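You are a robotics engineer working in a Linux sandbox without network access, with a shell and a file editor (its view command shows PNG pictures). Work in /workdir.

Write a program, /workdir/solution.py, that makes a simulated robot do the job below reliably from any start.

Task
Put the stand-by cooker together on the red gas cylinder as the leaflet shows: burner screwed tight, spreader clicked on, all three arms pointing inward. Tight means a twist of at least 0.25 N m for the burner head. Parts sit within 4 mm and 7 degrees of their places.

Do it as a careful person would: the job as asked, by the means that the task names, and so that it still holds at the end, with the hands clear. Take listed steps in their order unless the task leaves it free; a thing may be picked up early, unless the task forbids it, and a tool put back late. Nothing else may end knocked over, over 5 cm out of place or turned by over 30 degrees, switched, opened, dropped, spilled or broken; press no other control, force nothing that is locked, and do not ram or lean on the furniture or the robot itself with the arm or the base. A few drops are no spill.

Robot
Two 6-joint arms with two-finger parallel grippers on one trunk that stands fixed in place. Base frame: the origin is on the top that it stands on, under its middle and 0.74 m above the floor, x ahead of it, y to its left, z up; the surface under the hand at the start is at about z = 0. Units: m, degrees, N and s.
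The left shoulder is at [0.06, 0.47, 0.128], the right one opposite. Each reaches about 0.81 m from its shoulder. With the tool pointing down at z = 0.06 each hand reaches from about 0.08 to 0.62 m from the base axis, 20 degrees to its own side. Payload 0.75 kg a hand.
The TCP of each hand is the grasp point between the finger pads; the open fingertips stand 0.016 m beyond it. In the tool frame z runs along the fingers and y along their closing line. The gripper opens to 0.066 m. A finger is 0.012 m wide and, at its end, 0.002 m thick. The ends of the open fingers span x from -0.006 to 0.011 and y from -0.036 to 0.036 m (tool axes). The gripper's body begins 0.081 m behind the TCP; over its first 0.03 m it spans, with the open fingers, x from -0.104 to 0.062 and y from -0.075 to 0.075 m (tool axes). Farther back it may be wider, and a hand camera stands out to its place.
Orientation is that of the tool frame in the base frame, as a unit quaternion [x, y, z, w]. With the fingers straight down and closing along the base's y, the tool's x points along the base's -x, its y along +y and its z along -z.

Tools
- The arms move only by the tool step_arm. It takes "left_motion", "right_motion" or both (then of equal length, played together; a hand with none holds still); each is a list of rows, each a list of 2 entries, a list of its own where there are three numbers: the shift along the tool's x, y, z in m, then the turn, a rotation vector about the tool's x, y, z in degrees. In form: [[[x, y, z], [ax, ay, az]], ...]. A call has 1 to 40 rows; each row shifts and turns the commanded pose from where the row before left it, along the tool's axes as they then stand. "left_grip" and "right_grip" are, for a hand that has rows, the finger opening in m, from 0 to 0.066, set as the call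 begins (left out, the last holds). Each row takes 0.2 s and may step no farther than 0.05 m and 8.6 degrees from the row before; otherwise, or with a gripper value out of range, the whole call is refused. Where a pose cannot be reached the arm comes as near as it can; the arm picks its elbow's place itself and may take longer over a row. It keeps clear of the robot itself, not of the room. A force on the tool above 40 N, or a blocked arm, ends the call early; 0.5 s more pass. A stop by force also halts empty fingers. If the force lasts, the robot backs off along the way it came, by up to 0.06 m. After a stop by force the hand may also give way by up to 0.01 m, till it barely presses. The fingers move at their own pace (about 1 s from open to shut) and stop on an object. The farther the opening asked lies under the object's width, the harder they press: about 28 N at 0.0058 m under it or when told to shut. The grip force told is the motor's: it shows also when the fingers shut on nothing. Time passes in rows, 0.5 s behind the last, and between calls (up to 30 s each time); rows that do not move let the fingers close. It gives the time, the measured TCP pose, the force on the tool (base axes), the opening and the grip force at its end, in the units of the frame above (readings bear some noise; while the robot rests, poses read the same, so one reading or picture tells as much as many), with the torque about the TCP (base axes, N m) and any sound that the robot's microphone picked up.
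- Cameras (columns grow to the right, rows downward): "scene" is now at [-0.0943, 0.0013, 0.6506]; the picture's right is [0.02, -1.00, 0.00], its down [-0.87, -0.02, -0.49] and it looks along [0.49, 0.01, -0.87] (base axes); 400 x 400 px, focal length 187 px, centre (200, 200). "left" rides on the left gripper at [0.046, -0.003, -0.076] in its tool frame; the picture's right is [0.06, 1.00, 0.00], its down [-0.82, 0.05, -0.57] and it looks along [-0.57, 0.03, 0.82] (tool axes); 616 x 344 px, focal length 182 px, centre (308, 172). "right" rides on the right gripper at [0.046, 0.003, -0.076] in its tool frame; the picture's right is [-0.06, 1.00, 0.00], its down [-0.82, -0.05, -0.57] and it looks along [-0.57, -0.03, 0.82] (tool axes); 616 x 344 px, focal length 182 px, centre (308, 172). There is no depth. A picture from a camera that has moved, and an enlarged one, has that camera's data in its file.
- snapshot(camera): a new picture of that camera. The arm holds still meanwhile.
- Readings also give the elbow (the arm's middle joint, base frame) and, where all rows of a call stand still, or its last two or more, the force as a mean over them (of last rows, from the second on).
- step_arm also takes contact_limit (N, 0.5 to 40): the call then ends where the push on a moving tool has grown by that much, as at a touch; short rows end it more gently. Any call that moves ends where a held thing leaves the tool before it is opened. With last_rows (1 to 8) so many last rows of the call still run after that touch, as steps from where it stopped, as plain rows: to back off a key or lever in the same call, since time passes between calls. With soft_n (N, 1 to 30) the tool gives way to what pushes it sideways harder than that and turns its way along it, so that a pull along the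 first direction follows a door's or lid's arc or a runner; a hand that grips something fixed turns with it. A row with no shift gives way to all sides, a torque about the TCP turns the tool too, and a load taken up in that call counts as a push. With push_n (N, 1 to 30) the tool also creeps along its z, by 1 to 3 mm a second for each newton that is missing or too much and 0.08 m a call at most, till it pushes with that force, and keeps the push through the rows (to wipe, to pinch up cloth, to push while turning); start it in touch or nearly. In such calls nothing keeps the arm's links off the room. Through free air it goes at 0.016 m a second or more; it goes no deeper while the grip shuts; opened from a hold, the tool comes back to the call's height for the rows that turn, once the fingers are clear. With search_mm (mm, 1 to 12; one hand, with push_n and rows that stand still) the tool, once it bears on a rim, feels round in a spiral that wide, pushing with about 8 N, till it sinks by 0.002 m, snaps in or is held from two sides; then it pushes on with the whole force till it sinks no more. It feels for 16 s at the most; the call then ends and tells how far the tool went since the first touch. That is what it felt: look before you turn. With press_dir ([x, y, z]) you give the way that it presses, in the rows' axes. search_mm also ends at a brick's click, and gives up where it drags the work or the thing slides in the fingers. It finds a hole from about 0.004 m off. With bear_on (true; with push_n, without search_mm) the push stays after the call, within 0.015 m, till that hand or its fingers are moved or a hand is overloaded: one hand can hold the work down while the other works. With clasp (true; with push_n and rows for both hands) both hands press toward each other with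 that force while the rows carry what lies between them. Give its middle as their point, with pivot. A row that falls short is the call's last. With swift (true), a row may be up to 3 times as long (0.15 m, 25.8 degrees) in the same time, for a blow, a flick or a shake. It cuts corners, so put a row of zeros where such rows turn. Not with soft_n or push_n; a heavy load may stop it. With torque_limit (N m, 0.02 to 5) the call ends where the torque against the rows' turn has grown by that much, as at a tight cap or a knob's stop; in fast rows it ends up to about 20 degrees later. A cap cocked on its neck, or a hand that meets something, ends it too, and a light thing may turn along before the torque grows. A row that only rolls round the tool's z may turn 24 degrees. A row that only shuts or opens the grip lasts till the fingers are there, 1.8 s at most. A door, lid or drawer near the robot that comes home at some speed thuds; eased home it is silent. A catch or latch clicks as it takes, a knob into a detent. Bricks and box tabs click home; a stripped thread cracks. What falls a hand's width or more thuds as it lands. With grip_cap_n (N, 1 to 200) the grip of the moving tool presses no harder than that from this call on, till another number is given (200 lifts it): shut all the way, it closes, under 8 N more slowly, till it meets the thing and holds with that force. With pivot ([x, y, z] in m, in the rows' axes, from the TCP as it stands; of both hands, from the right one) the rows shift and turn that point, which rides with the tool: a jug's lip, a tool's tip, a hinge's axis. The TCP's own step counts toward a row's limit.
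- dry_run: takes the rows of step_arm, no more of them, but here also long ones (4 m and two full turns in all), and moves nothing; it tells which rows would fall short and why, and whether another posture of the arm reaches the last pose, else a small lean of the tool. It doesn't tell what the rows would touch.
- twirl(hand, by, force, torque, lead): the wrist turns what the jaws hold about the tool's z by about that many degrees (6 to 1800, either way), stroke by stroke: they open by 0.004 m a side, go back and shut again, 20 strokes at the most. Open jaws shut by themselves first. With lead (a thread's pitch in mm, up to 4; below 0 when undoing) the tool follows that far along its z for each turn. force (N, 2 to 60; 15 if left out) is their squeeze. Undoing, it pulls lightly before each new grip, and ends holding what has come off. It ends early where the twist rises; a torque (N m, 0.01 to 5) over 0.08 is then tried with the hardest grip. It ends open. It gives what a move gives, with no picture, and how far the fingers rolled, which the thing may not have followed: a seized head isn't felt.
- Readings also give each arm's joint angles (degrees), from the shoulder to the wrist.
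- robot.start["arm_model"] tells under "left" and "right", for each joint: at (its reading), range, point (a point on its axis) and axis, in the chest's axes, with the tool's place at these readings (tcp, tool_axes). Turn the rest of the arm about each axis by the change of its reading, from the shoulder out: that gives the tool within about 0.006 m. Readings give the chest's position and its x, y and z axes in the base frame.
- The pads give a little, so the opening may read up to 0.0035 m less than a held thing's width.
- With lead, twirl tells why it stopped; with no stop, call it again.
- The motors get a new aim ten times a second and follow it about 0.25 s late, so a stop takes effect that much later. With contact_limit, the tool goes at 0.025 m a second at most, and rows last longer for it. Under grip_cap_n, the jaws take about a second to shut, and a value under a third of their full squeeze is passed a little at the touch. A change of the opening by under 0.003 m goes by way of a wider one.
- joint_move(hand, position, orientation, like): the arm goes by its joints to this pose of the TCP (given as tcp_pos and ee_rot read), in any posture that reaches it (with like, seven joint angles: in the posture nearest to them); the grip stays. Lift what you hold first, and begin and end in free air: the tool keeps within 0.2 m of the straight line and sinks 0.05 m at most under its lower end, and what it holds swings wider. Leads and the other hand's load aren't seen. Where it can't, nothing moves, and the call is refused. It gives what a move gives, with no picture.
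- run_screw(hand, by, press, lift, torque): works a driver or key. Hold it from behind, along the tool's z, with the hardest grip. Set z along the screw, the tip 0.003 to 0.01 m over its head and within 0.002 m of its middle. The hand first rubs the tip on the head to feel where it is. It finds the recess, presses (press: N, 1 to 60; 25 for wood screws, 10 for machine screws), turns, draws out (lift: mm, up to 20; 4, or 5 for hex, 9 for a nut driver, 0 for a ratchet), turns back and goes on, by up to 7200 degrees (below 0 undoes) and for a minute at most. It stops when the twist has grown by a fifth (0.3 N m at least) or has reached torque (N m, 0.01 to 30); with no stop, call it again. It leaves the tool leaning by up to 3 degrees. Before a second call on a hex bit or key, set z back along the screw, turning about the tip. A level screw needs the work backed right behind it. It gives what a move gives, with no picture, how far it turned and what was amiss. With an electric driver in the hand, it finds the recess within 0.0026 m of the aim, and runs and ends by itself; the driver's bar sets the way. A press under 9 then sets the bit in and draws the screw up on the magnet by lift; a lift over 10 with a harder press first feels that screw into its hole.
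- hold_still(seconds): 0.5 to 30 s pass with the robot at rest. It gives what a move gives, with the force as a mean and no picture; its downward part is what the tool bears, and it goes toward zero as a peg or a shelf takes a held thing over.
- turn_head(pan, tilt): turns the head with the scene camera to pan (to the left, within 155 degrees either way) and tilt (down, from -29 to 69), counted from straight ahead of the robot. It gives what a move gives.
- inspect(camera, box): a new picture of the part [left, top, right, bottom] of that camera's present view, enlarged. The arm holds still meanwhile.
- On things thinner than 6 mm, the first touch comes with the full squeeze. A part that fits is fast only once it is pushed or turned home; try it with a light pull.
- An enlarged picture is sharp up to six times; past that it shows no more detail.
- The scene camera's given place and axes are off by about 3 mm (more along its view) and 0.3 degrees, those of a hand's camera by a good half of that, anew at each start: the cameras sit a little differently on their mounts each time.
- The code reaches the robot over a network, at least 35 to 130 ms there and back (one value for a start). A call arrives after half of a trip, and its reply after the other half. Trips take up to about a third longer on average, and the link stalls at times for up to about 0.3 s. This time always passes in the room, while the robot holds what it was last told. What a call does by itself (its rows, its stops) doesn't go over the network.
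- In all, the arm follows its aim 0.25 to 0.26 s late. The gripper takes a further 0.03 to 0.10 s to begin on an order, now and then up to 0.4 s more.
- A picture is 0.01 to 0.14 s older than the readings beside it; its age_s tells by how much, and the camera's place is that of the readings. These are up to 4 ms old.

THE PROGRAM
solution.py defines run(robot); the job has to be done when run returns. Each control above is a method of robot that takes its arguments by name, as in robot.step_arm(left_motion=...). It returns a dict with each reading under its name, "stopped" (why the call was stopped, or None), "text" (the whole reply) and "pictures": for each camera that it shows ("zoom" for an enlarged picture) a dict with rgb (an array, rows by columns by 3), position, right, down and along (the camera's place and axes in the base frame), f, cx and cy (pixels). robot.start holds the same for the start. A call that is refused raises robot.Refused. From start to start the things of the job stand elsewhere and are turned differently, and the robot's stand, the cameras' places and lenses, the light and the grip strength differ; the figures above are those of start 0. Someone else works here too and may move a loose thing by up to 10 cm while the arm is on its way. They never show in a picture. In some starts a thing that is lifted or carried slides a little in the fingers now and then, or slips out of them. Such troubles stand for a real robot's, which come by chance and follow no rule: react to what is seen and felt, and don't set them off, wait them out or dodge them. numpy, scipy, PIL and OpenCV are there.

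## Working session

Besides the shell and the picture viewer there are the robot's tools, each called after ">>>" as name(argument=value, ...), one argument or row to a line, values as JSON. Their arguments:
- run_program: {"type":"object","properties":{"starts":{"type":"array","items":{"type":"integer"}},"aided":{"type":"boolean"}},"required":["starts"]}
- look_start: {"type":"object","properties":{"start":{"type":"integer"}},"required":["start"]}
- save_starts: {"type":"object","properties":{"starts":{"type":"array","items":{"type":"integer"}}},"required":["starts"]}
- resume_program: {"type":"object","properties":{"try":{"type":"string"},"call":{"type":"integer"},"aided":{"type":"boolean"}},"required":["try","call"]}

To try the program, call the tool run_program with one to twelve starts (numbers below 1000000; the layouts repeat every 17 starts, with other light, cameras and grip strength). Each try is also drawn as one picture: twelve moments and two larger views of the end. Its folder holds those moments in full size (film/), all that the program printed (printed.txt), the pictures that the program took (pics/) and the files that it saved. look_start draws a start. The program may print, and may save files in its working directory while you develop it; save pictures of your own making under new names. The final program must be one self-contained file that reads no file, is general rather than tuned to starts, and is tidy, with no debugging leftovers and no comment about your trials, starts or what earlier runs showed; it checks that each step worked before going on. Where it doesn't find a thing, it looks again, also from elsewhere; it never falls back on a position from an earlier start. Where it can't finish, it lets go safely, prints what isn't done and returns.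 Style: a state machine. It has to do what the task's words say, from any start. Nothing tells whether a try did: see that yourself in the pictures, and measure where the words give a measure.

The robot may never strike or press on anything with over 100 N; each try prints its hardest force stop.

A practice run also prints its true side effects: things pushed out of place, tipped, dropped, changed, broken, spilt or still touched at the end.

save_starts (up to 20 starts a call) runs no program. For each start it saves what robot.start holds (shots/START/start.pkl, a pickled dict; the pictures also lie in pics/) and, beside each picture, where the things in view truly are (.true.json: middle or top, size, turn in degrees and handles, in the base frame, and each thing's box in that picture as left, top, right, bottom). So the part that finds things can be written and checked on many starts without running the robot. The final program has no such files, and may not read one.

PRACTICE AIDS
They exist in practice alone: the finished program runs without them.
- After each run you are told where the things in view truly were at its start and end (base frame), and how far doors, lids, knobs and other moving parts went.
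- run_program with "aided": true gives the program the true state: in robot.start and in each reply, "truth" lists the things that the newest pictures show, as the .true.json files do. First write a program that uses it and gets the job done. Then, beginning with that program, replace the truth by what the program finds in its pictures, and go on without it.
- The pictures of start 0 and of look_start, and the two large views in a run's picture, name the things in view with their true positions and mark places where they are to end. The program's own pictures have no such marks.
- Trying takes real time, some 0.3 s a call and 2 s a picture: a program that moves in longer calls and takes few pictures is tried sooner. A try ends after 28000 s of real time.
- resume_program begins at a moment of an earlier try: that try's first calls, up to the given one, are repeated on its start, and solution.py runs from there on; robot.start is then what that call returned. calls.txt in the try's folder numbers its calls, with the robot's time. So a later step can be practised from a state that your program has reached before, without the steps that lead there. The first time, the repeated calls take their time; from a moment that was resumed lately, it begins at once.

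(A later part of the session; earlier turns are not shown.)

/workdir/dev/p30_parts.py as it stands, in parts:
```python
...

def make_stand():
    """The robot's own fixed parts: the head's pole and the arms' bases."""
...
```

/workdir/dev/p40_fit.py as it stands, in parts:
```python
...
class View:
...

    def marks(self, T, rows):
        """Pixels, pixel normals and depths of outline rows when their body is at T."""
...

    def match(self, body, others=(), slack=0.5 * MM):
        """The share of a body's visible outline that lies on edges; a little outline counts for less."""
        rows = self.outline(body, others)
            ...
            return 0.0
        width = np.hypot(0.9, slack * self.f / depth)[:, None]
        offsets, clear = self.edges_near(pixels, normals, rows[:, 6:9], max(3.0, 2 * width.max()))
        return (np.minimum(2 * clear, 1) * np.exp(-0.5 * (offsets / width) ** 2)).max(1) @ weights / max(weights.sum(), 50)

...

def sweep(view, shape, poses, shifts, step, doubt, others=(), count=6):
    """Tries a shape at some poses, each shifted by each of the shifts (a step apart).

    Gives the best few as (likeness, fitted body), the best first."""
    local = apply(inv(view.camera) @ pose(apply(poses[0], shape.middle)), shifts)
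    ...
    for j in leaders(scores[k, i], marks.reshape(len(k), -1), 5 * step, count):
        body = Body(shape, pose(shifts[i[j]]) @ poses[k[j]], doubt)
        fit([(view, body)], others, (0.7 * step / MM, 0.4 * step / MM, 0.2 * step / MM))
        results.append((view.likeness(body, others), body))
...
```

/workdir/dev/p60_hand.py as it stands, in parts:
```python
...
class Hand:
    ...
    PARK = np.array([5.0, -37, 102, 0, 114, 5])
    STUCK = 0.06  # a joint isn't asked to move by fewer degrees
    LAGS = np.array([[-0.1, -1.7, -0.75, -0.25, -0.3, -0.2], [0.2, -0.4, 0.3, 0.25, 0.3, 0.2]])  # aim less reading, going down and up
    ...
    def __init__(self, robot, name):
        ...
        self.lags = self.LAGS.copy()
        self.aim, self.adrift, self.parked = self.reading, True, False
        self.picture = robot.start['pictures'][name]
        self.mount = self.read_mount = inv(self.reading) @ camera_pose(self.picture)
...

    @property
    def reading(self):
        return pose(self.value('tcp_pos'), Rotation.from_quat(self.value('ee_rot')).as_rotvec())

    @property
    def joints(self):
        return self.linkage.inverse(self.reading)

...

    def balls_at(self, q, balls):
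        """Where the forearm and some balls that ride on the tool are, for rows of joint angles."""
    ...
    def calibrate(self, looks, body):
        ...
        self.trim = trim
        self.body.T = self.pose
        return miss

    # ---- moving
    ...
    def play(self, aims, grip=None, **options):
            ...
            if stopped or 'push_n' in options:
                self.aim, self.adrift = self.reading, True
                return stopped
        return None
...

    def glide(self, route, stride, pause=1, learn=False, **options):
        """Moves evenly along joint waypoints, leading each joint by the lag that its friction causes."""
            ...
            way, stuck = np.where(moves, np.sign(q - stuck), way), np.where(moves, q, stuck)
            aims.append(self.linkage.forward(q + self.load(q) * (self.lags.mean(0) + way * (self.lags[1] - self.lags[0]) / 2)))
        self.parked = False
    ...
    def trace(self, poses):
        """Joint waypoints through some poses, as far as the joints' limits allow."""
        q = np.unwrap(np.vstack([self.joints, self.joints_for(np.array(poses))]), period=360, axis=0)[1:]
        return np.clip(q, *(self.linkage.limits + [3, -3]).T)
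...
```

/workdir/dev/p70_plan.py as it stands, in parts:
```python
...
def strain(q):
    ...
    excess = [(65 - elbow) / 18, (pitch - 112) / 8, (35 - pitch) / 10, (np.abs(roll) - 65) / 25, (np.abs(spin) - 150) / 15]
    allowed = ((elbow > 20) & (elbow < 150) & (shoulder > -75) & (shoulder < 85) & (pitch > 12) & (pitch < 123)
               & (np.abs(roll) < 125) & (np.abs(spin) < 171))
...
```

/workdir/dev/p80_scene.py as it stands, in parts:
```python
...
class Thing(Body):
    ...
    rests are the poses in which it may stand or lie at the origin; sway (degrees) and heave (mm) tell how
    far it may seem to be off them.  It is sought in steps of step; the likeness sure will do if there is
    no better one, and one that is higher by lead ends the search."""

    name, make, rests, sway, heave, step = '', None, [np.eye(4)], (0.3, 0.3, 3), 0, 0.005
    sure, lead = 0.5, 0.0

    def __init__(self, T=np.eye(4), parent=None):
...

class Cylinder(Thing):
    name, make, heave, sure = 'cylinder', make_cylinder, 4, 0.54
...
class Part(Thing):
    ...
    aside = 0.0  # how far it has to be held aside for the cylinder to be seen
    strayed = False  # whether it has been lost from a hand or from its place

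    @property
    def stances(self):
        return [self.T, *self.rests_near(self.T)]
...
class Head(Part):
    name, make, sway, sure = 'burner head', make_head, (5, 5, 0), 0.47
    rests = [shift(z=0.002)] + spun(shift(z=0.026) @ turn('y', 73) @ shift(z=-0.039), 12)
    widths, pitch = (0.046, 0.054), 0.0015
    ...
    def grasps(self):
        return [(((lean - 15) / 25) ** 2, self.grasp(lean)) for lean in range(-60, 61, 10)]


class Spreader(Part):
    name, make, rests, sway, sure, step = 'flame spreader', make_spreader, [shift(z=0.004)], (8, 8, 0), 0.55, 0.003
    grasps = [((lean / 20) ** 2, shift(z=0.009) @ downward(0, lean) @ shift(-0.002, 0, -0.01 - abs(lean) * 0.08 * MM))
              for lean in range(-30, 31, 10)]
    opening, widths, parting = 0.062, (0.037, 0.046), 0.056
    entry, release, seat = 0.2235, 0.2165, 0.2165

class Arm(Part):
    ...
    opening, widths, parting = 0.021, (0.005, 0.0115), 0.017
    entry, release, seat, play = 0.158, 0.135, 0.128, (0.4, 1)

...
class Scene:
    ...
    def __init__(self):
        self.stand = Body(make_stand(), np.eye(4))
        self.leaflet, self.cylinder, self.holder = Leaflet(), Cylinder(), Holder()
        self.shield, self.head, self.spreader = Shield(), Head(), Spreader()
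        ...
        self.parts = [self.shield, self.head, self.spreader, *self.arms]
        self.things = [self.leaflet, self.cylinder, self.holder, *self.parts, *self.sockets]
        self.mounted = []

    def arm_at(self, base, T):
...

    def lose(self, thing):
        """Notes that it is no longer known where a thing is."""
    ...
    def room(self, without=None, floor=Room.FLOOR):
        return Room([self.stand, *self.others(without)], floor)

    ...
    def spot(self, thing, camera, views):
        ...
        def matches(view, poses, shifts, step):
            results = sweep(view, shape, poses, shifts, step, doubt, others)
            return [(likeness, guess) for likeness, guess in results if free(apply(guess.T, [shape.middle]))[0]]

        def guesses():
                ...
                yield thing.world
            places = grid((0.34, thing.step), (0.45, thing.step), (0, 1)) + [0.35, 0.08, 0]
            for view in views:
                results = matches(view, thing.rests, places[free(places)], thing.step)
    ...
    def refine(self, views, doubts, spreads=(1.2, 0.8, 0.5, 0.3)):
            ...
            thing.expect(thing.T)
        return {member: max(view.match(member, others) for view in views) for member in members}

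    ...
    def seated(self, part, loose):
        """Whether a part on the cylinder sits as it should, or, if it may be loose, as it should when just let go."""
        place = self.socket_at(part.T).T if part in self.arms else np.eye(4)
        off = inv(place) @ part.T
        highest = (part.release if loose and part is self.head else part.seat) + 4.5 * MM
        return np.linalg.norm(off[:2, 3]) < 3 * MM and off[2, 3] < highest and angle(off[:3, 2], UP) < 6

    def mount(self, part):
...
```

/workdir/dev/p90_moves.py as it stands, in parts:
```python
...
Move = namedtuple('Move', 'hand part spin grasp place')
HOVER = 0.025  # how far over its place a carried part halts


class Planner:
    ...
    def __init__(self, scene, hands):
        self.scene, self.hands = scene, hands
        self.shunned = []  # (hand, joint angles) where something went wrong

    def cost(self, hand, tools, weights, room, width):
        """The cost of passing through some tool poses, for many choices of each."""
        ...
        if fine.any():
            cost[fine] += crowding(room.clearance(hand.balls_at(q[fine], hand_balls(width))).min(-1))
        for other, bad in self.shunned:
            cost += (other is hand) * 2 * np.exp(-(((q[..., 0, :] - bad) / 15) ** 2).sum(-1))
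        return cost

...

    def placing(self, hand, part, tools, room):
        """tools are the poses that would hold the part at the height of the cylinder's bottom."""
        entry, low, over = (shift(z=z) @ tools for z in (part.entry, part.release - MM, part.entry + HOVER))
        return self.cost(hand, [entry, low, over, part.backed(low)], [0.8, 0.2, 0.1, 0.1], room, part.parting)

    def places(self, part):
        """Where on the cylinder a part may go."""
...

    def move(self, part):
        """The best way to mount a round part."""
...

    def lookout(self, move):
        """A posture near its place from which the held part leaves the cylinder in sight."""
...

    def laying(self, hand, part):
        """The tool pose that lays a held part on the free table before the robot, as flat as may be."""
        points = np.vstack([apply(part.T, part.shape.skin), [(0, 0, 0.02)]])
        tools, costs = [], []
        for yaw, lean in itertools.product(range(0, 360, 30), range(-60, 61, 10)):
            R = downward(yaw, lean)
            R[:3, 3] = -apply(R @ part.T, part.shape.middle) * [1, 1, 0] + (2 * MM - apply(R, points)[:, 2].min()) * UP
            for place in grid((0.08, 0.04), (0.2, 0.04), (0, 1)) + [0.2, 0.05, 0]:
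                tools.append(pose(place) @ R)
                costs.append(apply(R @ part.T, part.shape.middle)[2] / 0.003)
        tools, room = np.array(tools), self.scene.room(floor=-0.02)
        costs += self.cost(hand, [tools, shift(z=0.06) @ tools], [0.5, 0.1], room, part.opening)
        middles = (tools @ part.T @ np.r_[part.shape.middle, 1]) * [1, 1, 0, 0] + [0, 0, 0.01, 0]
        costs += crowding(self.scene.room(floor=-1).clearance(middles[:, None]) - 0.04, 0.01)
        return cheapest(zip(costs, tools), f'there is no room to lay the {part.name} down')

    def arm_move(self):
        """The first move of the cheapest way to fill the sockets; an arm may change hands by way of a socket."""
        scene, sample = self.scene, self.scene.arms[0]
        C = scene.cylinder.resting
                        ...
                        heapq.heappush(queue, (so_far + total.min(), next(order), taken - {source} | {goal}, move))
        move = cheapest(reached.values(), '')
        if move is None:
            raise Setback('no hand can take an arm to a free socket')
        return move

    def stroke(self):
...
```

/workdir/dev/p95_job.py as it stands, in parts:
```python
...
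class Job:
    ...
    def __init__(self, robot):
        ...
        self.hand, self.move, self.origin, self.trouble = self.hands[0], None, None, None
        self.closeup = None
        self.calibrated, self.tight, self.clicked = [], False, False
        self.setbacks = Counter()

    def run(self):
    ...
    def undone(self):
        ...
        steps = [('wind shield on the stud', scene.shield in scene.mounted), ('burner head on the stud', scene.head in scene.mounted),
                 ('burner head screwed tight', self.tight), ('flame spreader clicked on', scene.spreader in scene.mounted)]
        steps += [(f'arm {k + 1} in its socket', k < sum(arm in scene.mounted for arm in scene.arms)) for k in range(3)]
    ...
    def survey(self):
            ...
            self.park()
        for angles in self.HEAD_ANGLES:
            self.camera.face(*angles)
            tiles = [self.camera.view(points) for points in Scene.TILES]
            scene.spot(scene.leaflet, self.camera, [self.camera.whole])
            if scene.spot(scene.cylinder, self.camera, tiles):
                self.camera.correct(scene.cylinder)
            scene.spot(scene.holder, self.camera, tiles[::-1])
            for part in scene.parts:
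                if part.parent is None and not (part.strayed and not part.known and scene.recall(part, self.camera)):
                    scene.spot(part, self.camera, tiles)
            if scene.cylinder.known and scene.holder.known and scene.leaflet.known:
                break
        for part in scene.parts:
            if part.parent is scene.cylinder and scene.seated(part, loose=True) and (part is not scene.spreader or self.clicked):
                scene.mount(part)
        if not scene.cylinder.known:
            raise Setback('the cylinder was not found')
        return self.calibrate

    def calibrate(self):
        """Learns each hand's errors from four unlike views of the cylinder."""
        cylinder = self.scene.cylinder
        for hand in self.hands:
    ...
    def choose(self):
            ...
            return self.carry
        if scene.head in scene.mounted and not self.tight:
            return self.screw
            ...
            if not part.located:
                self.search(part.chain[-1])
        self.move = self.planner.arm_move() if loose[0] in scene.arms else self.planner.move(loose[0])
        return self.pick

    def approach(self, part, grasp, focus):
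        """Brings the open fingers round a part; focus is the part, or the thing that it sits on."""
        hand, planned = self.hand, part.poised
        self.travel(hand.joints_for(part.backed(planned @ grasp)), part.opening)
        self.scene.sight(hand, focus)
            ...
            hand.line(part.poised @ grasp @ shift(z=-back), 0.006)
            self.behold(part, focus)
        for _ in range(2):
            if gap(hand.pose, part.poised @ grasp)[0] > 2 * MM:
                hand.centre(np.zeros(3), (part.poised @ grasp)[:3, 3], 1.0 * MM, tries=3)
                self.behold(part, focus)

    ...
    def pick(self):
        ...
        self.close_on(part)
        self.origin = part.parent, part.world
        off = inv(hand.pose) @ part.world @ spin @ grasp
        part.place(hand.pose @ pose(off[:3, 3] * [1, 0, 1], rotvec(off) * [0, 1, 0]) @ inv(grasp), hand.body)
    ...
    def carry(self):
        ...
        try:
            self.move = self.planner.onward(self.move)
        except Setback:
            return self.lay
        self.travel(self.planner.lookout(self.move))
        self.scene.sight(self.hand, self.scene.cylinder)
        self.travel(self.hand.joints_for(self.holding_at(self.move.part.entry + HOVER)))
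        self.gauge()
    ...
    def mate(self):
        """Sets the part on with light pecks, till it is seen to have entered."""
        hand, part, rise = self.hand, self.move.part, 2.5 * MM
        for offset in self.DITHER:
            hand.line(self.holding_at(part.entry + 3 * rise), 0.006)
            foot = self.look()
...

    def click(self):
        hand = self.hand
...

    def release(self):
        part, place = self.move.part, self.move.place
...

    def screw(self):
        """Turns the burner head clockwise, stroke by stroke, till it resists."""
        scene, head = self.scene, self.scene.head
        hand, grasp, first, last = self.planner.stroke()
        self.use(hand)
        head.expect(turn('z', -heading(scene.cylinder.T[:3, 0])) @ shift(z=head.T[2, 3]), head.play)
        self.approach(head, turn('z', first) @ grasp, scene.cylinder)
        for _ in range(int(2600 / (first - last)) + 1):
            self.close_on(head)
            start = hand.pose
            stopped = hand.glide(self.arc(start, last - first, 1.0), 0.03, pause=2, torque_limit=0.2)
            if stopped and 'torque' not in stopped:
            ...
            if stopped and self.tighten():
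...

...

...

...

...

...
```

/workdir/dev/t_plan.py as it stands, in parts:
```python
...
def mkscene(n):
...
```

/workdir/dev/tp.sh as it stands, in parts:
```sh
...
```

View /tmp/g.png

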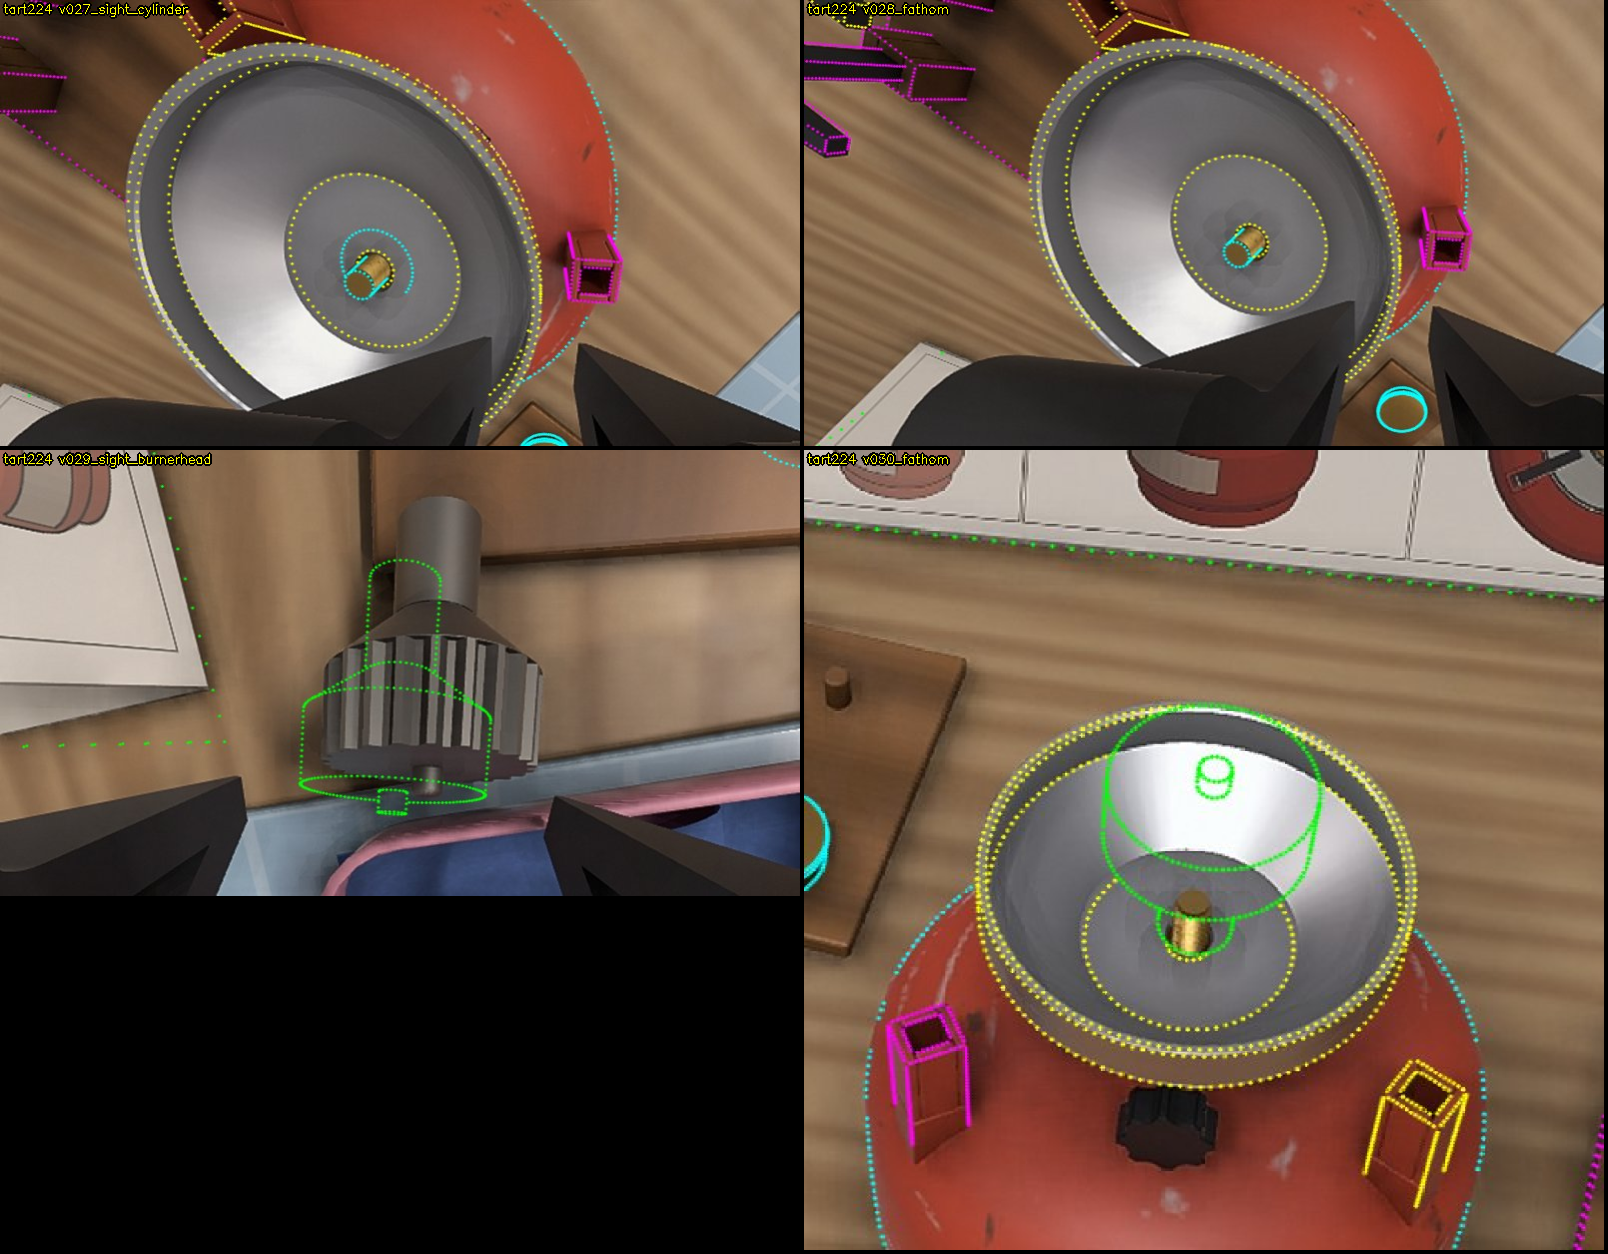

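```bash
cd /workdir/dev; mkdir -p old/r031; cp p[0-9]*.py xlog.py old/r031/; python3 - <<'E'
from ed import *
# ---- shapes
ed('p30_parts.py','''def make_stand():''','''def make_tray():
    ways = [(np.cos(a), np.sin(a)) for a in (np.arange(16) + 0.5) * np.pi / 8]
    corners = [(np.sign(c) * 80 + r * c, np.sign(s) * 175 + r * s, z) for c, s in ways for r, z in ((15, 0), (25, 40))]
    return Shape().hull(corners, RED, step=8).block(0, 40, 80, 175, 25)


def make_stand():''')
# ---- fit
ed('p40_fit.py','''    def match(self, body, others=(), slack=0.5 * MM):
        """The share of a body's visible outline that lies on edges; a little outline counts for less."""''',
'''    def match(self, body, others=(), enough=50):
        """The share of a body's visible outline that lies on edges; too few marks count for less."""''',
'np.hypot(0.9, slack * self.f / depth)','np.hypot(0.9, 0.5 * MM * self.f / depth)',
'max(weights.sum(), 50)','max(weights.sum(), enough)',
'''def sweep(view, shape, poses, shifts, step, doubt, others=(), count=6):
    """Tries a shape at some poses, each shifted by each of the shifts (a step apart).

    Gives the best few as (likeness, fitted body), the best first."""''',
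'''def sweep(view, shape, poses, shifts, step, doubt, others=(), count=6, level=False):
    """Tries a shape at some poses, each shifted by each of the shifts (a step apart).

    Gives the best few as (likeness, fitted body), the best first.  With level, the doubt's mm are along the base's axes."""''',
'''        body = Body(shape, pose(shifts[i[j]]) @ poses[k[j]], doubt)
''','''        T = pose(shifts[i[j]]) @ poses[k[j]]
        body = Body(shape, T, (np.sqrt(np.square(doubt[0]) @ T[:3, :3] ** 2), doubt[1]) if level else doubt)
''')
# ---- hand
ed('p60_hand.py','''    def balls_at(self, q, balls):''','''    def joints_near(self, T):
        """Joint angles for a tool pose; if that lies too far out, the tool leans about its TCP till it is in reach."""
        axis = unit(np.cross(T[:3, 2], T[:3, 3] - self.linkage.shoulder))
        q = self.joints_for(np.array([about(T[:3, 3], pose(rotvec=axis * a * DEG)) @ T for a in np.arange(0, 25, 0.5)]))
        return q[np.argmax(np.minimum(q[:, 2], self.STRETCHED))]

    def balls_at(self, q, balls):''',
'''    STUCK = 0.06''','''    STRETCHED = 24  # the least bend of the elbow
    STUCK = 0.06''',
'''        self.aim, self.adrift, self.parked = self.reading, True, False
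''','''        self.aim, self.adrift, self.parked, self.snapped = self.reading, True, False, False
''',
'''        self.body.T = self.pose
        return self.reply['stopped']''','''        self.body.T = self.pose
        self.snapped |= bool(re.search('heard.*(snap|click)', self.reply['text']))
        return self.reply['stopped']''',
'''                self.aim, self.adrift = self.reading, True
                return stopped''','''                self.aim, self.adrift = self.led(self.joints) if stopped else self.reading, True
                return stopped''',
'''    def glide(self''','''    def led(self, q, way=0):
        """The aim that takes the joints to some angles, each coming down (-1), up (1) or from either side."""
        return self.linkage.forward(q + self.load(q) * (self.lags.mean(0) + way * (self.lags[1] - self.lags[0]) / 2))

    def glide(self''',
'''aims.append(self.linkage.forward(q + self.load(q) * (self.lags.mean(0) + way * (self.lags[1] - self.lags[0]) / 2)))''','aims.append(self.led(q, way))',
'''np.vstack([self.joints, self.joints_for(np.array(poses))])''','''[self.joints, *map(self.joints_near, poses)]''')
ed('p70_plan.py','(elbow > 20)','(elbow > Hand.STRETCHED)')
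# ---- scene
ed('p80_scene.py','''    far it may seem to be off them.  It is sought in steps of step; the likeness sure will do if there is
    no better one, and one that is higher by lead ends the search."""''','''    far it may seem to be off them.  It is sought in steps of step over the region (middle, half sides);
    the likeness sure will do if there is no better one, and one that is higher by lead ends the search."""''',
'''    sure, lead = 0.5, 0.0
''','''    region, sure, lead = ((0.35, 0.08), (0.34, 0.45)), 0.5, 0.0
    strayed = False  # whether it has been lost from a hand or from its place
''',
'''    strayed = False  # whether it has been lost from a hand or from its place

    @property
    def stances''','''    crown = 0.0  # the height of the top on which it can be pressed home
    pressed = False  # whether that has been tried since it was set on

    @property
    def stances''',
'''    @property
    def resting(self):''','''    @property
    def in_the_way(self):
        """Whether to keep clear of it: a big thing that has been lost may well be about where it was."""
        return self.located or isinstance(self.chain[-1], (Cylinder, Holder)) and self.chain[-1].strayed

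    @property
    def resting(self):''',
'''class Cylinder(Thing):''','''class Tray(Thing):
    name, make, sway, step, region = 'tray', make_tray, (0.2, 0.2, 2), 0.008, ((0.39, 0.53), (0.15, 0.2))
    rests = [turn('z', a) for a in range(-12, 13, 3)]


class Cylinder(Thing):''',
"spun(shift(z=0.026) @ turn('y', 73) @ shift(z=-0.039), 12)","spun(shift(z=0.0255) @ turn('y', 78) @ shift(z=-0.037), 12)",
"for lean in range(-60, 61, 10)]\n\n\nclass Spreader","for lean in range(-90, 91, 10)]\n\n\nclass Spreader",
"shift(z=0.009) @ downward(0, lean) @ shift(-0.002, 0, -0.01 - abs(lean) * 0.08 * MM)","shift(z=0.009) @ downward(0, lean) @ shift(-0.002, 0, -0.0115 - abs(lean) * 0.08 * MM)",
'''    opening, widths, parting = 0.062, (0.037, 0.046), 0.056
    entry, release, seat = 0.2235, 0.2165, 0.2165''','''    opening, widths, parting = 0.058, (0.037, 0.046), 0.056
    entry, release, seat, crown = 0.2235, 0.2165, 0.2165, 0.0116''',
'''    entry, release, seat, play = 0.158, 0.135, 0.128, (0.4, 1)''','''    entry, release, seat, play, crown = 0.158, 0.137, 0.128, (0.4, 1), 0.115''',
'''self.leaflet, self.cylinder, self.holder = Leaflet(), Cylinder(), Holder()''','''self.leaflet, self.tray, self.cylinder, self.holder = Leaflet(), Tray(), Cylinder(), Holder()''',
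'''*self.parts, *self.sockets]''','''*self.parts, *self.sockets, self.tray]''',
'''Room([self.stand, *self.others(without)], floor)''','''Room([self.stand, *(thing for thing in self.things if thing.in_the_way and without not in thing.chain)], floor)''',
'''            results = sweep(view, shape, poses, shifts, step, doubt, others)
            return [(likeness, guess) for likeness, guess in results if free(apply(guess.T, [shape.middle]))[0]]
''','''            results = sweep(view, shape, poses, shifts, step, doubt, others, level=True)
            return [(likeness * min(1.0, view.bared(guess, others) / 0.6), guess) for likeness, guess in results
                    if free(apply(guess.T, [shape.middle]))[0]]
''',
'''            places = grid((0.34, thing.step), (0.45, thing.step), (0, 1)) + [0.35, 0.08, 0]
''','''            (x, y), (a, b) = thing.region
            places = grid((a, thing.step), (b, thing.step), (0, 1)) + [x, y, 0]
''',
'max(view.match(member, others) for view in views)','max(view.match(member, others, 25) for view in views)')
ed('p40_fit.py','''    def marks(self, T, rows):''','''    def bared(self, body, others):
        """The share of a body's outline that other bodies don't hide."""
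        return len(self.outline(body, others)) / max(len(self.outline(body)), 1)

    def marks(self, T, rows):''')
E
cat > t_tray2.py <<'E'
from all import *
from snap import *
import glob,types,time
ims=[]
for n in range(17):
    d=pickle.load(open(glob.glob(f'/workdir/runs/*_start{170+n}/data.pkl')[0],'rb')); cam=types.SimpleNamespace(body=Body(Shape(),np.eye(4)))
    cam.whole=View(d['whole'],cam.body,camera_pose(d['whole'])); cam.view=lambda p:cam.whole; sc=Scene(); t=time.time()
    ok=sc.spot(sc.tray,cam,[cam.whole]); T=sc.tray.T
    tr=[(t_['centre'],t_['yaw']) for t_ in d['truth'] if 'tray' in t_['name']]
    print(n,ok,round(cam.whole.likeness(sc.tray),2),v6(T),tr,round(time.time()-t,1))
    ims.append(draw(cam.whole,[sc.tray],size=(400,220)))
sheet(ims,'/tmp/g.png',1620)
E
python3 t_tray2.py
```

```text
0 True 0.82 [426.  512.5  -0.   -0.2   0.4   0.3] [] 1.9
1 True 0.68 [359.1 606.1   0.   -0.3  -0.1  -0.6] [([0.373, 0.605, 0.02], -90.0)] 1.7
2 True 0.85 [356.  541.6   0.   -0.1  -0.1   0.6] [] 1.7
3 True 0.81 [429.7 460.   -0.   -0.    0.3   0. ] [([0.423, 0.457, 0.02], -90.0)] 1.7
4 True 0.8 [376.2 453.2  -0.   -0.2   0.3  -0.1] [([0.373, 0.455, 0.02], -90.0)] 1.7
5 True 0.74 [414.2 556.6  -0.   -0.2  -0.2  -1. ] [] 2.0
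6 True 0.69 [363.5 448.3  -0.    0.   -0.1  -0.5] [([0.373, 0.455, 0.02], -90.0)] 1.7
7 True 0.76 [365.7 552.6  -0.   -0.3  -0.3  -0.6] [] 1.7
8 True 0.82 [421.6 459.2  -0.   -0.1   0.2  -0.1] [([0.423, 0.455, 0.02], -90.0)] 1.5
9 True 0.75 [411.3 494.9   0.   -0.3  -0.2  -0.7] [] 1.5
10 True 0.67 [428.3 652.1  -0.    0.1   0.1  -0.1] [] 1.6
11 True 0.85 [421.4 557.8  -0.   -0.4   0.3  -0. ] [] 1.8
12 True 0.82 [363.1 504.4  -0.   -0.3  -0.3  -0.3] [] 1.8
13 True 0.84 [427.5 603.6  -0.   -0.    0.3  -0.1] [] 1.6
14 True 0.83 [363.9 510.9   0.   -0.4  -0.3  -0.5] [] 1.8
15 True 0.76 [317.2 563.4  -0.   -0.3  -0.3  -0.2] [([0.323, 0.555, 0.02], -90.0)] 1.6
16 True 0.82 [422.6 507.    0.   -0.3   0.3  -0.1] [] 1.5
```

View /tmp/g.png

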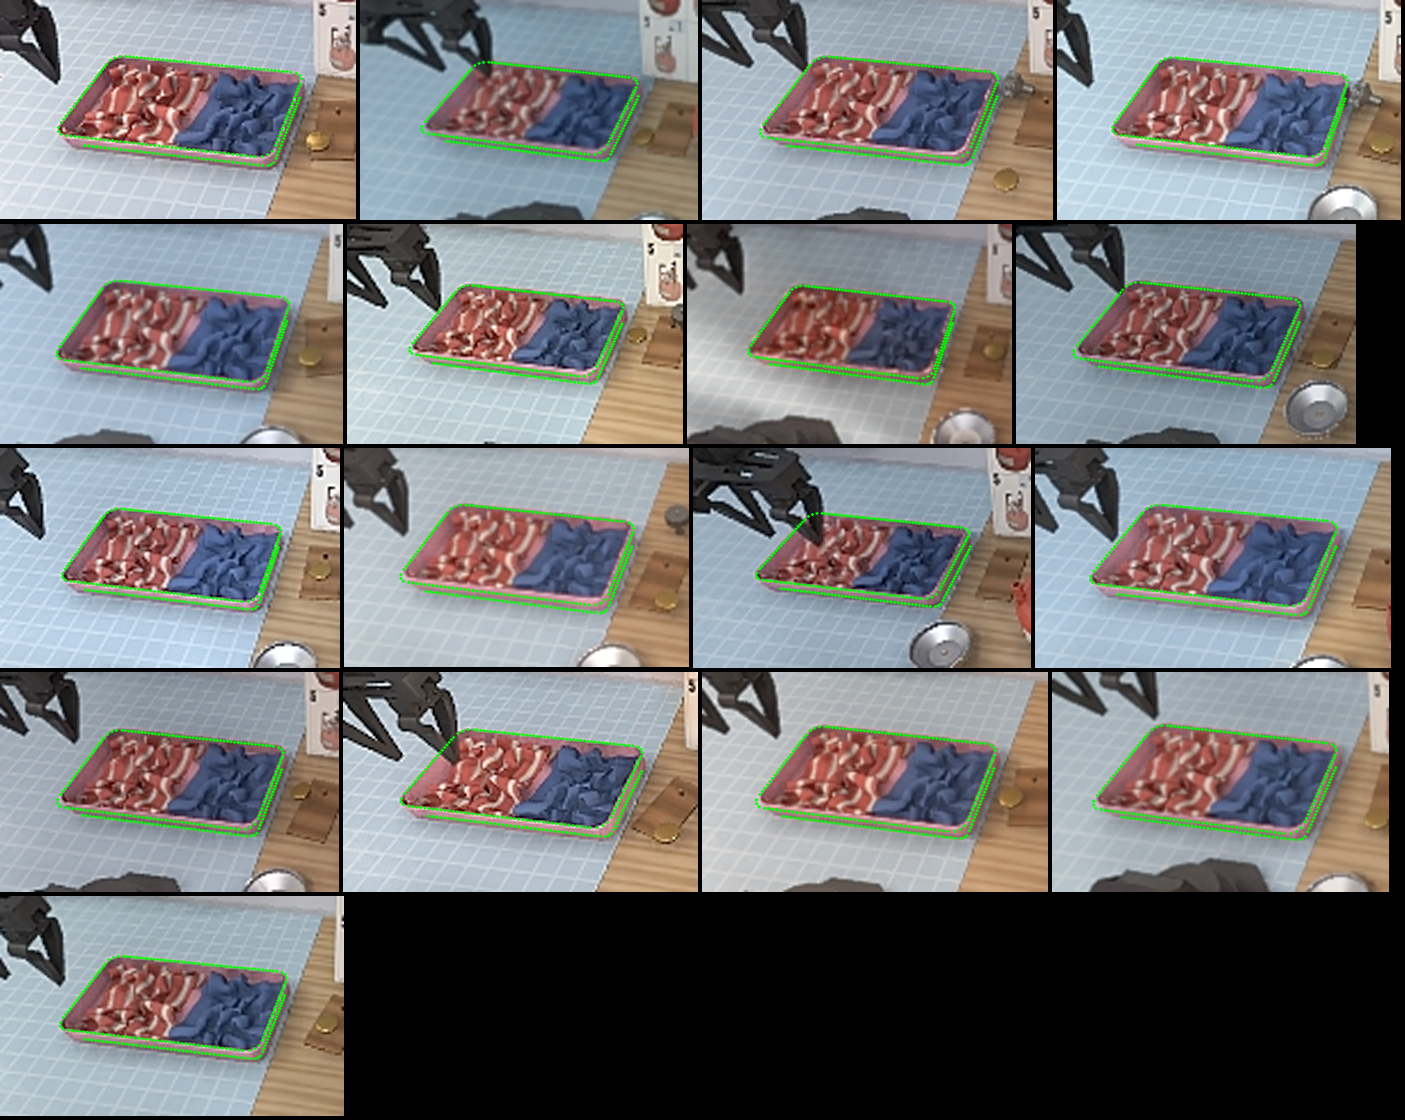

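```bash
cd /workdir/dev; python3 - <<'E'
from ed import *
ed('p30_parts.py','.block(0, 40, 80, 175, 25)','.block(0, 38, 80, 175, 21)')
ed('p90_moves.py',
'''HOVER = 0.025  # how far over its place a carried part halts
''','''HOVER = 0.025  # how far over its place a carried part halts
RELAY = 25  # the cost of laying a part down on its way, to take it anew; such a move has no place
''',
'''        self.shunned = []  # (hand, joint angles) where something went wrong

    def cost(self, hand, tools, weights, room, width):''','''        self.shunned = []  # tool poses at which something went wrong

    def cost(self, hand, tools, weights, room, width, slack=0.0):''',
'''hand_balls(width))).min(-1))
        for other, bad in self.shunned:
            cost += (other is hand) * 2 * np.exp(-(((q[..., 0, :] - bad) / 15) ** 2).sum(-1))
''','''hand_balls(width))).min(-1) + slack)
        for bad in self.shunned:
            away, across = tools[0][..., :2, 3] - bad[:2, 3], np.cross(tools[0][..., :3, 1], bad[:3, 1])
            cost += 2 * np.exp(-dot(away, away) / 0.06 ** 2 - dot(across, across) / 0.25)
''',
'''    def placing(self, hand, part, tools, room):''','''    def placing(self, hand, part, tools, room, slack=0.0):''',
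'''room, part.parting)

    def places''','''room, part.parting, slack)

    def places''')
cut('p90_moves.py','    def move(self, part):','    def lookout(','''    def moves(self, part, T):
        """(cost, move) pairs for mounting a part that stands or lies at T."""
        room, options = self.scene.room(part, floor=-0.01), []
        costs, grasps = (np.array(column) for column in zip(*part.grasps))
        spins, places = np.array(part.spins), self.places(part)
        for hand in self.hands:
            takes = self.taking(hand, part, T @ spins @ grasps[:, None], room)
            puts = self.placing(hand, part, self.scene.cylinder.resting @ places @ grasps[:, None], room)
            for cost, grasp, take, put in zip(costs, grasps, takes, puts):
                move = Move(hand, part, spins[take.argmin()], grasp, places[put.argmin()])
                options += [(take.min() + cost + put.min(), move), (take.min() + 0.1 * cost + RELAY, move._replace(place=None))]
        return options

    def move(self, part):
        return cheapest(self.moves(part, part.world), f'no hand can take the {part.name}')

    def onward(self, move):
        """The move with the best place for the part as it now sits in the hand, or with none."""
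        if move.place is None:
            return move
        places = self.places(move.part)
        tools = self.scene.cylinder.resting @ places @ inv(move.part.T)
        costs = self.placing(move.hand, move.part, tools, self.scene.room(), slack=4 * MM)
        if isinstance(move.part, Arm):
            costs += 1000 * np.array([gap(T, move.place)[0] for T in places])
        return move._replace(place=places[costs.argmin()] if np.isfinite(costs.min()) else None)

    def pressing(self, part):
        """The move whose grasp sets the shut fingertips on the top of a part that sits on the cylinder."""
        leans = np.repeat([0, 10, 20, 30], 24)
        grasps = np.array([shift(z=part.crown) @ downward(15 * k, lean) @ shift(-0.003, 0, -0.0165) for k, lean in enumerate(leans)])
        tools, room, place = part.poised @ grasps, self.scene.room(part), self.scene.place_of(part)
        options = [(cost, Move(hand, part, np.eye(4), grasp, place)) for hand in self.hands for cost, grasp in
                   zip(self.cost(hand, [tools, part.backed(tools)], [1, 0.1], room, 0.02, 6 * MM) + (leans / 15) ** 2, grasps)]
        return cheapest(options, f'no hand can press the {part.name} home')

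''')
cut('p90_moves.py','    def laying(self, hand, part):','    def arm_move(','''    def laying(self, hand, part):
        """The tool pose that lays a held part on the free table before the robot, flat and handy for its next move."""
        points = np.vstack([apply(part.T, part.shape.skin), [(0, 0, 0.02)]])
        tools, costs = [], []
        for yaw, lean in itertools.product(range(0, 360, 30), range(-60, 61, 10)):
            R = downward(yaw, lean)
            R[:3, 3] = -apply(R @ part.T, part.shape.middle) * [1, 1, 0] + (2 * MM - apply(R, points)[:, 2].min()) * UP
            for place in grid((0.08, 0.04), (0.2, 0.04), (0, 1)) + [0.2, 0.05, 0]:
                tools.append(pose(place) @ R)
                costs.append(apply(R @ part.T, part.shape.middle)[2] / 0.003)
        tools, room = np.array(tools), self.scene.room(floor=-0.02)
        costs += self.cost(hand, [tools, shift(z=0.06) @ tools], [0.5, 0.1], room, part.opening)
        middles = (tools @ part.T @ np.r_[part.shape.middle, 1]) * [1, 1, 0, 0] + [0, 0, 0.01, 0]
        costs += crowding(self.scene.room(floor=-1).clearance(middles[:, None]) - 0.04, 0.01)
        unlike = leaders(1 / (1 + costs), np.c_[middles[:, :2] / 0.2, tools[:, :3, 1]], 0.5, 30)
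        options = [(costs[k] + min([2 * RELAY] + [cost for cost, _ in self.moves(part, tools[k] @ part.T)]), tools[k]) for k in unlike]
        return cheapest(options, f'there is no room to lay the {part.name} down')

''')
ed('p90_moves.py','''        move = cheapest(reached.values(), '')
        if move is None:
            raise Setback('no hand can take an arm to a free socket')
        return move
''','''        return cheapest(reached.values(), '') or self.move(arms[-1] or sample)
''')
ed('p80_scene.py','''    def lose(self, thing):''','''    def place_of(self, part):
        """The place on the cylinder that a part has."""
        return self.socket_at(part.T).T if part in self.arms else np.eye(4)

    def lose(self, thing):''',
'''        place = self.socket_at(part.T).T if part in self.arms else np.eye(4)
        off = inv(place) @ part.T
''','''        off = inv(self.place_of(part)) @ part.T
''',
'''        place = self.socket_at(part.T).T if part in self.arms else np.eye(4)
        part.expect(place @ shift''','''        part.expect(self.place_of(part) @ shift''',
'''        return np.linalg.norm(off[:2, 3]) < 3 * MM and off[2, 3] < highest and angle(off[:3, 2], UP) < 6
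''','''        upright = np.linalg.norm(off[:2, 3]) < 3 * MM and angle(off[:3, 2], UP) < 6
        return upright and off[2, 3] < highest and (part is not self.spreader or self.clicked)
''',
'''        self.mounted = []
''','''        self.mounted, self.tight, self.clicked = [], False, False
''')
# ---- job
s=open('p95_job.py').read().replace('self.tight = True','scene.tight = True').replace("('burner head screwed tight', self.tight)","('burner head screwed tight', scene.tight)").replace('not self.tight','not scene.tight'); open('p95_job.py','w').write(s)
ed('p95_job.py','''        self.closeup = None
        self.calibrated, self.tight, self.clicked = [], False, False
        self.setbacks = Counter()
''','''        self.closeup, self.calibrated, self.setbacks = None, [], Counter()
''')
cut('p95_job.py','        for angles in self.HEAD_ANGLES:','    def calibrate(','''        for angles in self.HEAD_ANGLES:
            self.camera.face(*angles)
            tiles = [self.camera.view(points) for points in Scene.TILES]
            scene.spot(scene.leaflet, self.camera, [self.camera.whole])
            found = scene.spot(scene.cylinder, self.camera, tiles)
            if found:
                self.camera.correct(scene.cylinder)
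            scene.spot(scene.tray, self.camera, [self.camera.whole])
            scene.spot(scene.holder, self.camera, tiles[::-1])
            for part in scene.parts:
                if part.parent is None and not (part.strayed and not part.known and scene.recall(part, self.camera)):
                    scene.spot(part, self.camera, tiles)
            if found and scene.holder.known and scene.leaflet.known:
                break
        if not found:
            raise Lost(scene.cylinder)
        for part in scene.parts:
            if part.parent is scene.cylinder and scene.seated(part, loose=True):
                scene.mount(part)
        return self.calibrate

''')
ed('p95_job.py','''                self.search(part.chain[-1])
''','''                self.search(part.chain[-1])
            if part.parent is scene.cylinder and part.crown and (part in scene.arms or not part.pressed):
                self.move = self.planner.pressing(part)
                return self.press
''',
'self.travel(hand.joints_for(part.backed(planned @ grasp)), part.opening)','self.travel(hand.joints_near(part.backed(planned @ grasp)), part.opening)',
'''                self.behold(part, focus)

    def behold''','''                self.behold(part, focus)
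        if (inv(hand.pose) @ part.poised @ grasp)[2, 3] > 3.5 * MM:
            raise Setback(f'the fingers are held up beside the {part.name}')

    def behold''',
'''        self.origin = part.parent, part.world
''','''        self.origin, part.pressed = (part.parent, part.world), False
''',
'''        try:
            self.move = self.planner.onward(self.move)
        except Setback:
            return self.lay
''','''        self.move = self.planner.onward(self.move)
        if self.move.place is None:
            return self.lay
''',
'self.travel(self.hand.joints_for(self.holding_at(self.move.part.entry + HOVER)))','self.travel(self.hand.joints_near(self.holding_at(self.move.part.entry + HOVER)))',
'''        hand, part, rise = self.hand, self.move.part, 2.5 * MM
''','''        hand, part, rise = self.hand, self.move.part, 2.5 * MM
        hand.snapped = False
''')
cut('p95_job.py','    def click(self):','    def release(','''    def push(self):
        """Pushes straight down: a spreader ever harder till it is heard to snap, an arm just lightly."""
        hand, part = self.move[:2]
        for force in (14, 19, 25) if part is self.scene.spreader else (8,):
            if not hand.snapped:
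                hand.rest(12, push_n=force, press_dir=(-UP @ hand.pose[:3, :3]).tolist())
        if part is self.scene.spreader:
            self.scene.clicked = hand.snapped

    def click(self):
        self.push()
        return self.release

    def press(self):
        """Pushes a part that sits in its place, but isn't home, down with the shut fingertips."""
        hand, part, _, grasp, _ = self.move
        self.use(hand)
        self.travel(hand.joints_near(part.backed(part.poised @ grasp)), part.parting)
        self.scene.sight(hand, self.scene.cylinder)
        hand.grip(0)
        over = shift(z=0.012) @ part.poised @ grasp
        hand.line(over, 0.008)
        hand.centre(np.zeros(3), over[:3, 3], MM, tries=4)
        hand.snapped, part.pressed = False, True
        self.push()
        hand.line(part.backed(hand.pose), 0.012)
        hand.grip(part.parting)
        return self.check

''')
cut('p95_job.py','    def screw(self):','    # ---- ends and setbacks','''    def screw(self):
        """Turns the burner head clockwise, stroke by stroke, till it resists."""
        scene, head = self.scene, self.scene.head
        hand, grasp, first, last = self.planner.stroke()
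        self.use(hand)
        head.expect(turn('z', -heading(scene.cylinder.T[:3, 0])) @ shift(z=head.T[2, 3]), head.play)
        self.approach(head, turn('z', first) @ grasp, scene.cylinder)
        total = 0
        while total < 2600:
            self.close_on(head)
            tight, turned = self.wind(first - last)
            total += max(turned, 60)
            head.expect(shift(z=max(-head.pitch * turned / 360, head.seat - head.T[2, 3])) @ head.T, head.play)
            if tight:
                self.withdraw(head)
                self.inspect(head, np.eye(4), loose=False)
                scene.tight = True
                return self.choose
            hand.grip(head.opening)
            hand.follow(self.arc(turned, 0.0), 0.03)
            self.behold(head, scene.cylinder)
            spin = turn('z', first - heading(head.world[:3, 0]))
            hand.line(head.world @ spin @ grasp, 0.004)
        raise Setback('the burner head does not get tight')

    def arc(self, degrees, lead):
        """Joint waypoints that swing the tool round the cylinder's axis."""
        C, start = self.scene.cylinder.world, self.hand.pose
        swings = np.linspace(0, degrees, int(abs(degrees) / 10) + 2)[1:]
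        return self.hand.trace([C @ shift(z=lead * (Head.pitch * a / 360 - MM)) @ turn('z', a) @ inv(C) @ start for a in swings])

    def wind(self, stroke):
        """Turns the gripped head by one stroke; tells whether it has come tight, and by how much it turned."""
        hand, start, turned = self.hand, heading(self.hand.pose[:3, 1]), 0.0
        for _ in range(8):
            stopped = hand.glide(self.arc(turned - stroke, 1.0), 0.03, pause=2, torque_limit=0.25)
            if stopped and 'torque' not in stopped:
                raise Setback(f'the {hand.name} hand was stopped: {stopped}')
            turned = wrap(start - heading(hand.pose[:3, 1]) - stroke / 2) + stroke / 2
            tight = bool(stopped) and self.tighten(stroke - turned + 6)
            turned = wrap(start - heading(hand.pose[:3, 1]) - stroke / 2) + stroke / 2
            if tight or not stopped or turned > stroke - 15:
                break
        return tight, turned

    def tighten(self, most):
        """Turns on in small steps while the twist rises, by so many degrees at most; tells whether the head has come tight."""
        hand, highest = self.hand, 0.0
        axis = hand.reading @ inv(hand.pose) @ self.scene.cylinder.world
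        for turned in range(2, int(min(most, 40)), 2):
            stopped = hand.play([axis @ turn('z', -2) @ inv(axis) @ hand.aim] * 4)
            highest = max(highest, hand.twist)
            if stopped or highest > self.TIGHT or turned >= 8 and highest < 0.25:
                break
        return highest > self.TIGHT

''')
ed('p95_job.py','''    def finish(self):
        self.park()
''','''    def finish(self):
        """Takes the hands away and sees that all parts are still on the cylinder."""
        scene = self.scene
        self.park()
        self.camera.face(*self.HEAD_ANGLES[0])
        if not scene.spot(scene.cylinder, self.camera, [self.camera.view(points) for points in Scene.TILES]):
            raise Lost(scene.cylinder)
        view = self.camera.view(margin(apply(scene.cylinder.world, scene.whole(scene.cylinder).corners), 0.01))
        matches = scene.refine([view], {scene.cylinder: (2, 1)})
        for part in (scene.shield, scene.spreader, *scene.arms):
            if matches[part] < 0.15:
                raise Lost(part)
''','self.planner.shunned.append((hand, hand.joints))','self.planner.shunned.append(hand.pose)')
ed('xlog.py',"check screw tighten finish","check screw wind tighten press finish","(r or '')[:90]","(r or '')[:200]","job.tight |= name == 'head'","job.scene.tight |= name == 'head'",
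"place{v6(m.place)}\" if n in ('pick', 'mate')","place{m.place is not None and v6(m.place)}\" if n in ('pick', 'mate', 'press')")
ed('t_plan.py',"    for name,p in((","    sc.spot(sc.tray,cam,[cam.whole])\n    for name,p in((",
"shift(*t['centre'][:2],0.026)@turn('z',90)@turn('y',78)@shift(z=-.039)","shift(*t['centre'][:2],0.024)@turn('z',{2:60,3:80}[n])@turn('y',78)@shift(z=-.0315)",
"            part=m.part\n","            part=m.part\n            if m.place is None: o.append('RELAY L'+lean(m.grasp)); m=m._replace(place=np.eye(4))\n")
E
grep -n -m3 'sight burner\|spot burner' ../runs/0{29,30,31}_start{206,223,224,207}/log.txt 2>/dev/null | cut -c1-200;  bash tp.sh | sed -E 's/ \[[^]]*\]//g'
```

```text
../runs/030_start206/log.txt:22:  spot burner head True [459.6 290.2  11.7 -58.   60.9  75.8]
../runs/030_start206/log.txt:127:  sight burner head [456.6 285.4  18.9 -58.5  61.7  75.3] moved [-3.1 -4.8  7.1] v022
../runs/030_start207/log.txt:22:  spot burner head True [501.3 198.3   4.4 -52.7  64.8  67. ]
../runs/030_start207/log.txt:82:  spot burner head True [491.5 194.6  14.7 -52.9  64.9  67. ]
../runs/030_start207/log.txt:192:  sight burner head [490.9 191.6  20.9 -53.4  64.9  67.2] moved [-0.6 -3.   6.1] v026
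../runs/031_start224/log.txt:22:  spot burner head True [488.8 194.4  12.7 -52.5  64.9  66.9]
../runs/031_start224/log.txt:59:  spot burner head True [494.3 196.3   6.7 -52.5  65.5  66.4]
../runs/031_start224/log.txt:200:  sight burner head [494.3 196.3   6.7 -52.5  65.5  66.4] moved [0. 0. 0.] v029
0 lsh> L0 lhe> L20 TURN l L0 320 e49 r-0 p101 lsp> L10 rF0>2 L10 rE2>0 L50 rW1>1 L42 5s
1 lsh> L0 lhe> L10 TURN l L0 320 e73 r-0 p92 lsp> L0 lF2>1 L0 rW0>2 L50 rF1>0 L40 4s
2 lsh> L0 no hand can take the burner head TURN l L0 320 e64 r-0 p95 lsp> L-10 rF0>2 L20 lE2>1 L50 rE1>0 L42 4s
3 lsh> L-10 lhe> L50 TURN l L16 140 e39 r-16 p100 lsp> L20 rE2>0 L42 rW0>1 L42 rF1>2 L10 4s
4 lsh> L0 rhe> L10 TURN r L0 320 e62 r0 p96 lsp> L20 rE2>0 L42 rW0>1 L35 rF1>2 L0 4s
5 lsh> L0 lhe> L20 TURN l L0 320 e58 r-0 p98 lsp> L10 rF0>2 L10 lE2>1 L50 rE1>0 L42 4s
6 lsh> L20 lhe> L30 TURN r L0 320 e52 r0 p100 lsp> L-30 rF0>2 L10 rE2>0 L42 rW1>1 L42 4s
7 lsh> L0 lhe> L10 TURN l L0 320 e69 r-0 p93 lsp> L10 rF0>2 L10 lF0*>1 L0 rE2>0 L50 rF1>2 L10 7s
8 lsh> L-10 lhe> L20 TURN r L0 320 e39 r0 p105 lsp> L20 rE2>0 L42 rW0>1 L42 rF1>2 L0 3s
9 lsh> L0 lhe> L20 TURN l L0 320 e43 r-0 p103 lsp> L10 rF0>2 L10 rE2>0 L42 lE0*>1 L42 rF1>2 L10 5s
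10 lsh> L0 lhe> L10 TURN l L0 320 e85 r-0 p89 lsp> L0 rF0>2 L40 lF2>0 L0 lE1>1 L42 5s
11 lsh> L0 lhe> L30 TURN l L0 320 e73 r-0 p92 lsp> L-10 rF0>2 L20 lF0*>1 L0 rE2>0 L50 rF1>2 L20 5s
12 lsh> L0 rhe> L20 TURN l L0 320 e59 r-0 p97 lsp> L10 rF0>2 L10 rE2>0 L42 lE0*>1 L42 rF1>2 L10 4s
13 lsh> L0 lhe> L10 TURN l L0 320 e65 r-0 p95 lsp> L10 rF0>2 L30 lF0*>1 L0 rE2>0 L57 rF1>2 L30 4s
14 lsh> L0 lhe> L20 TURN l L0 320 e44 r-0 p103 lsp> L10 rF0>2 L10 rE2>0 L50 rW1>1 L42 4s
15 lsh> L0 lhe> L10 TURN l L0 320 e72 r-0 p92 lsp> L0 rF0>2 L10 lF0*>1 L0 rE2>0 L42 rF1>2 L10 6s
16 lsh> L0 rhe> L20 TURN l L0 320 e48 r-0 p101 lsp> L10 rF0>2 L10 rE2>0 L42 rW1>1 L42 3s
```

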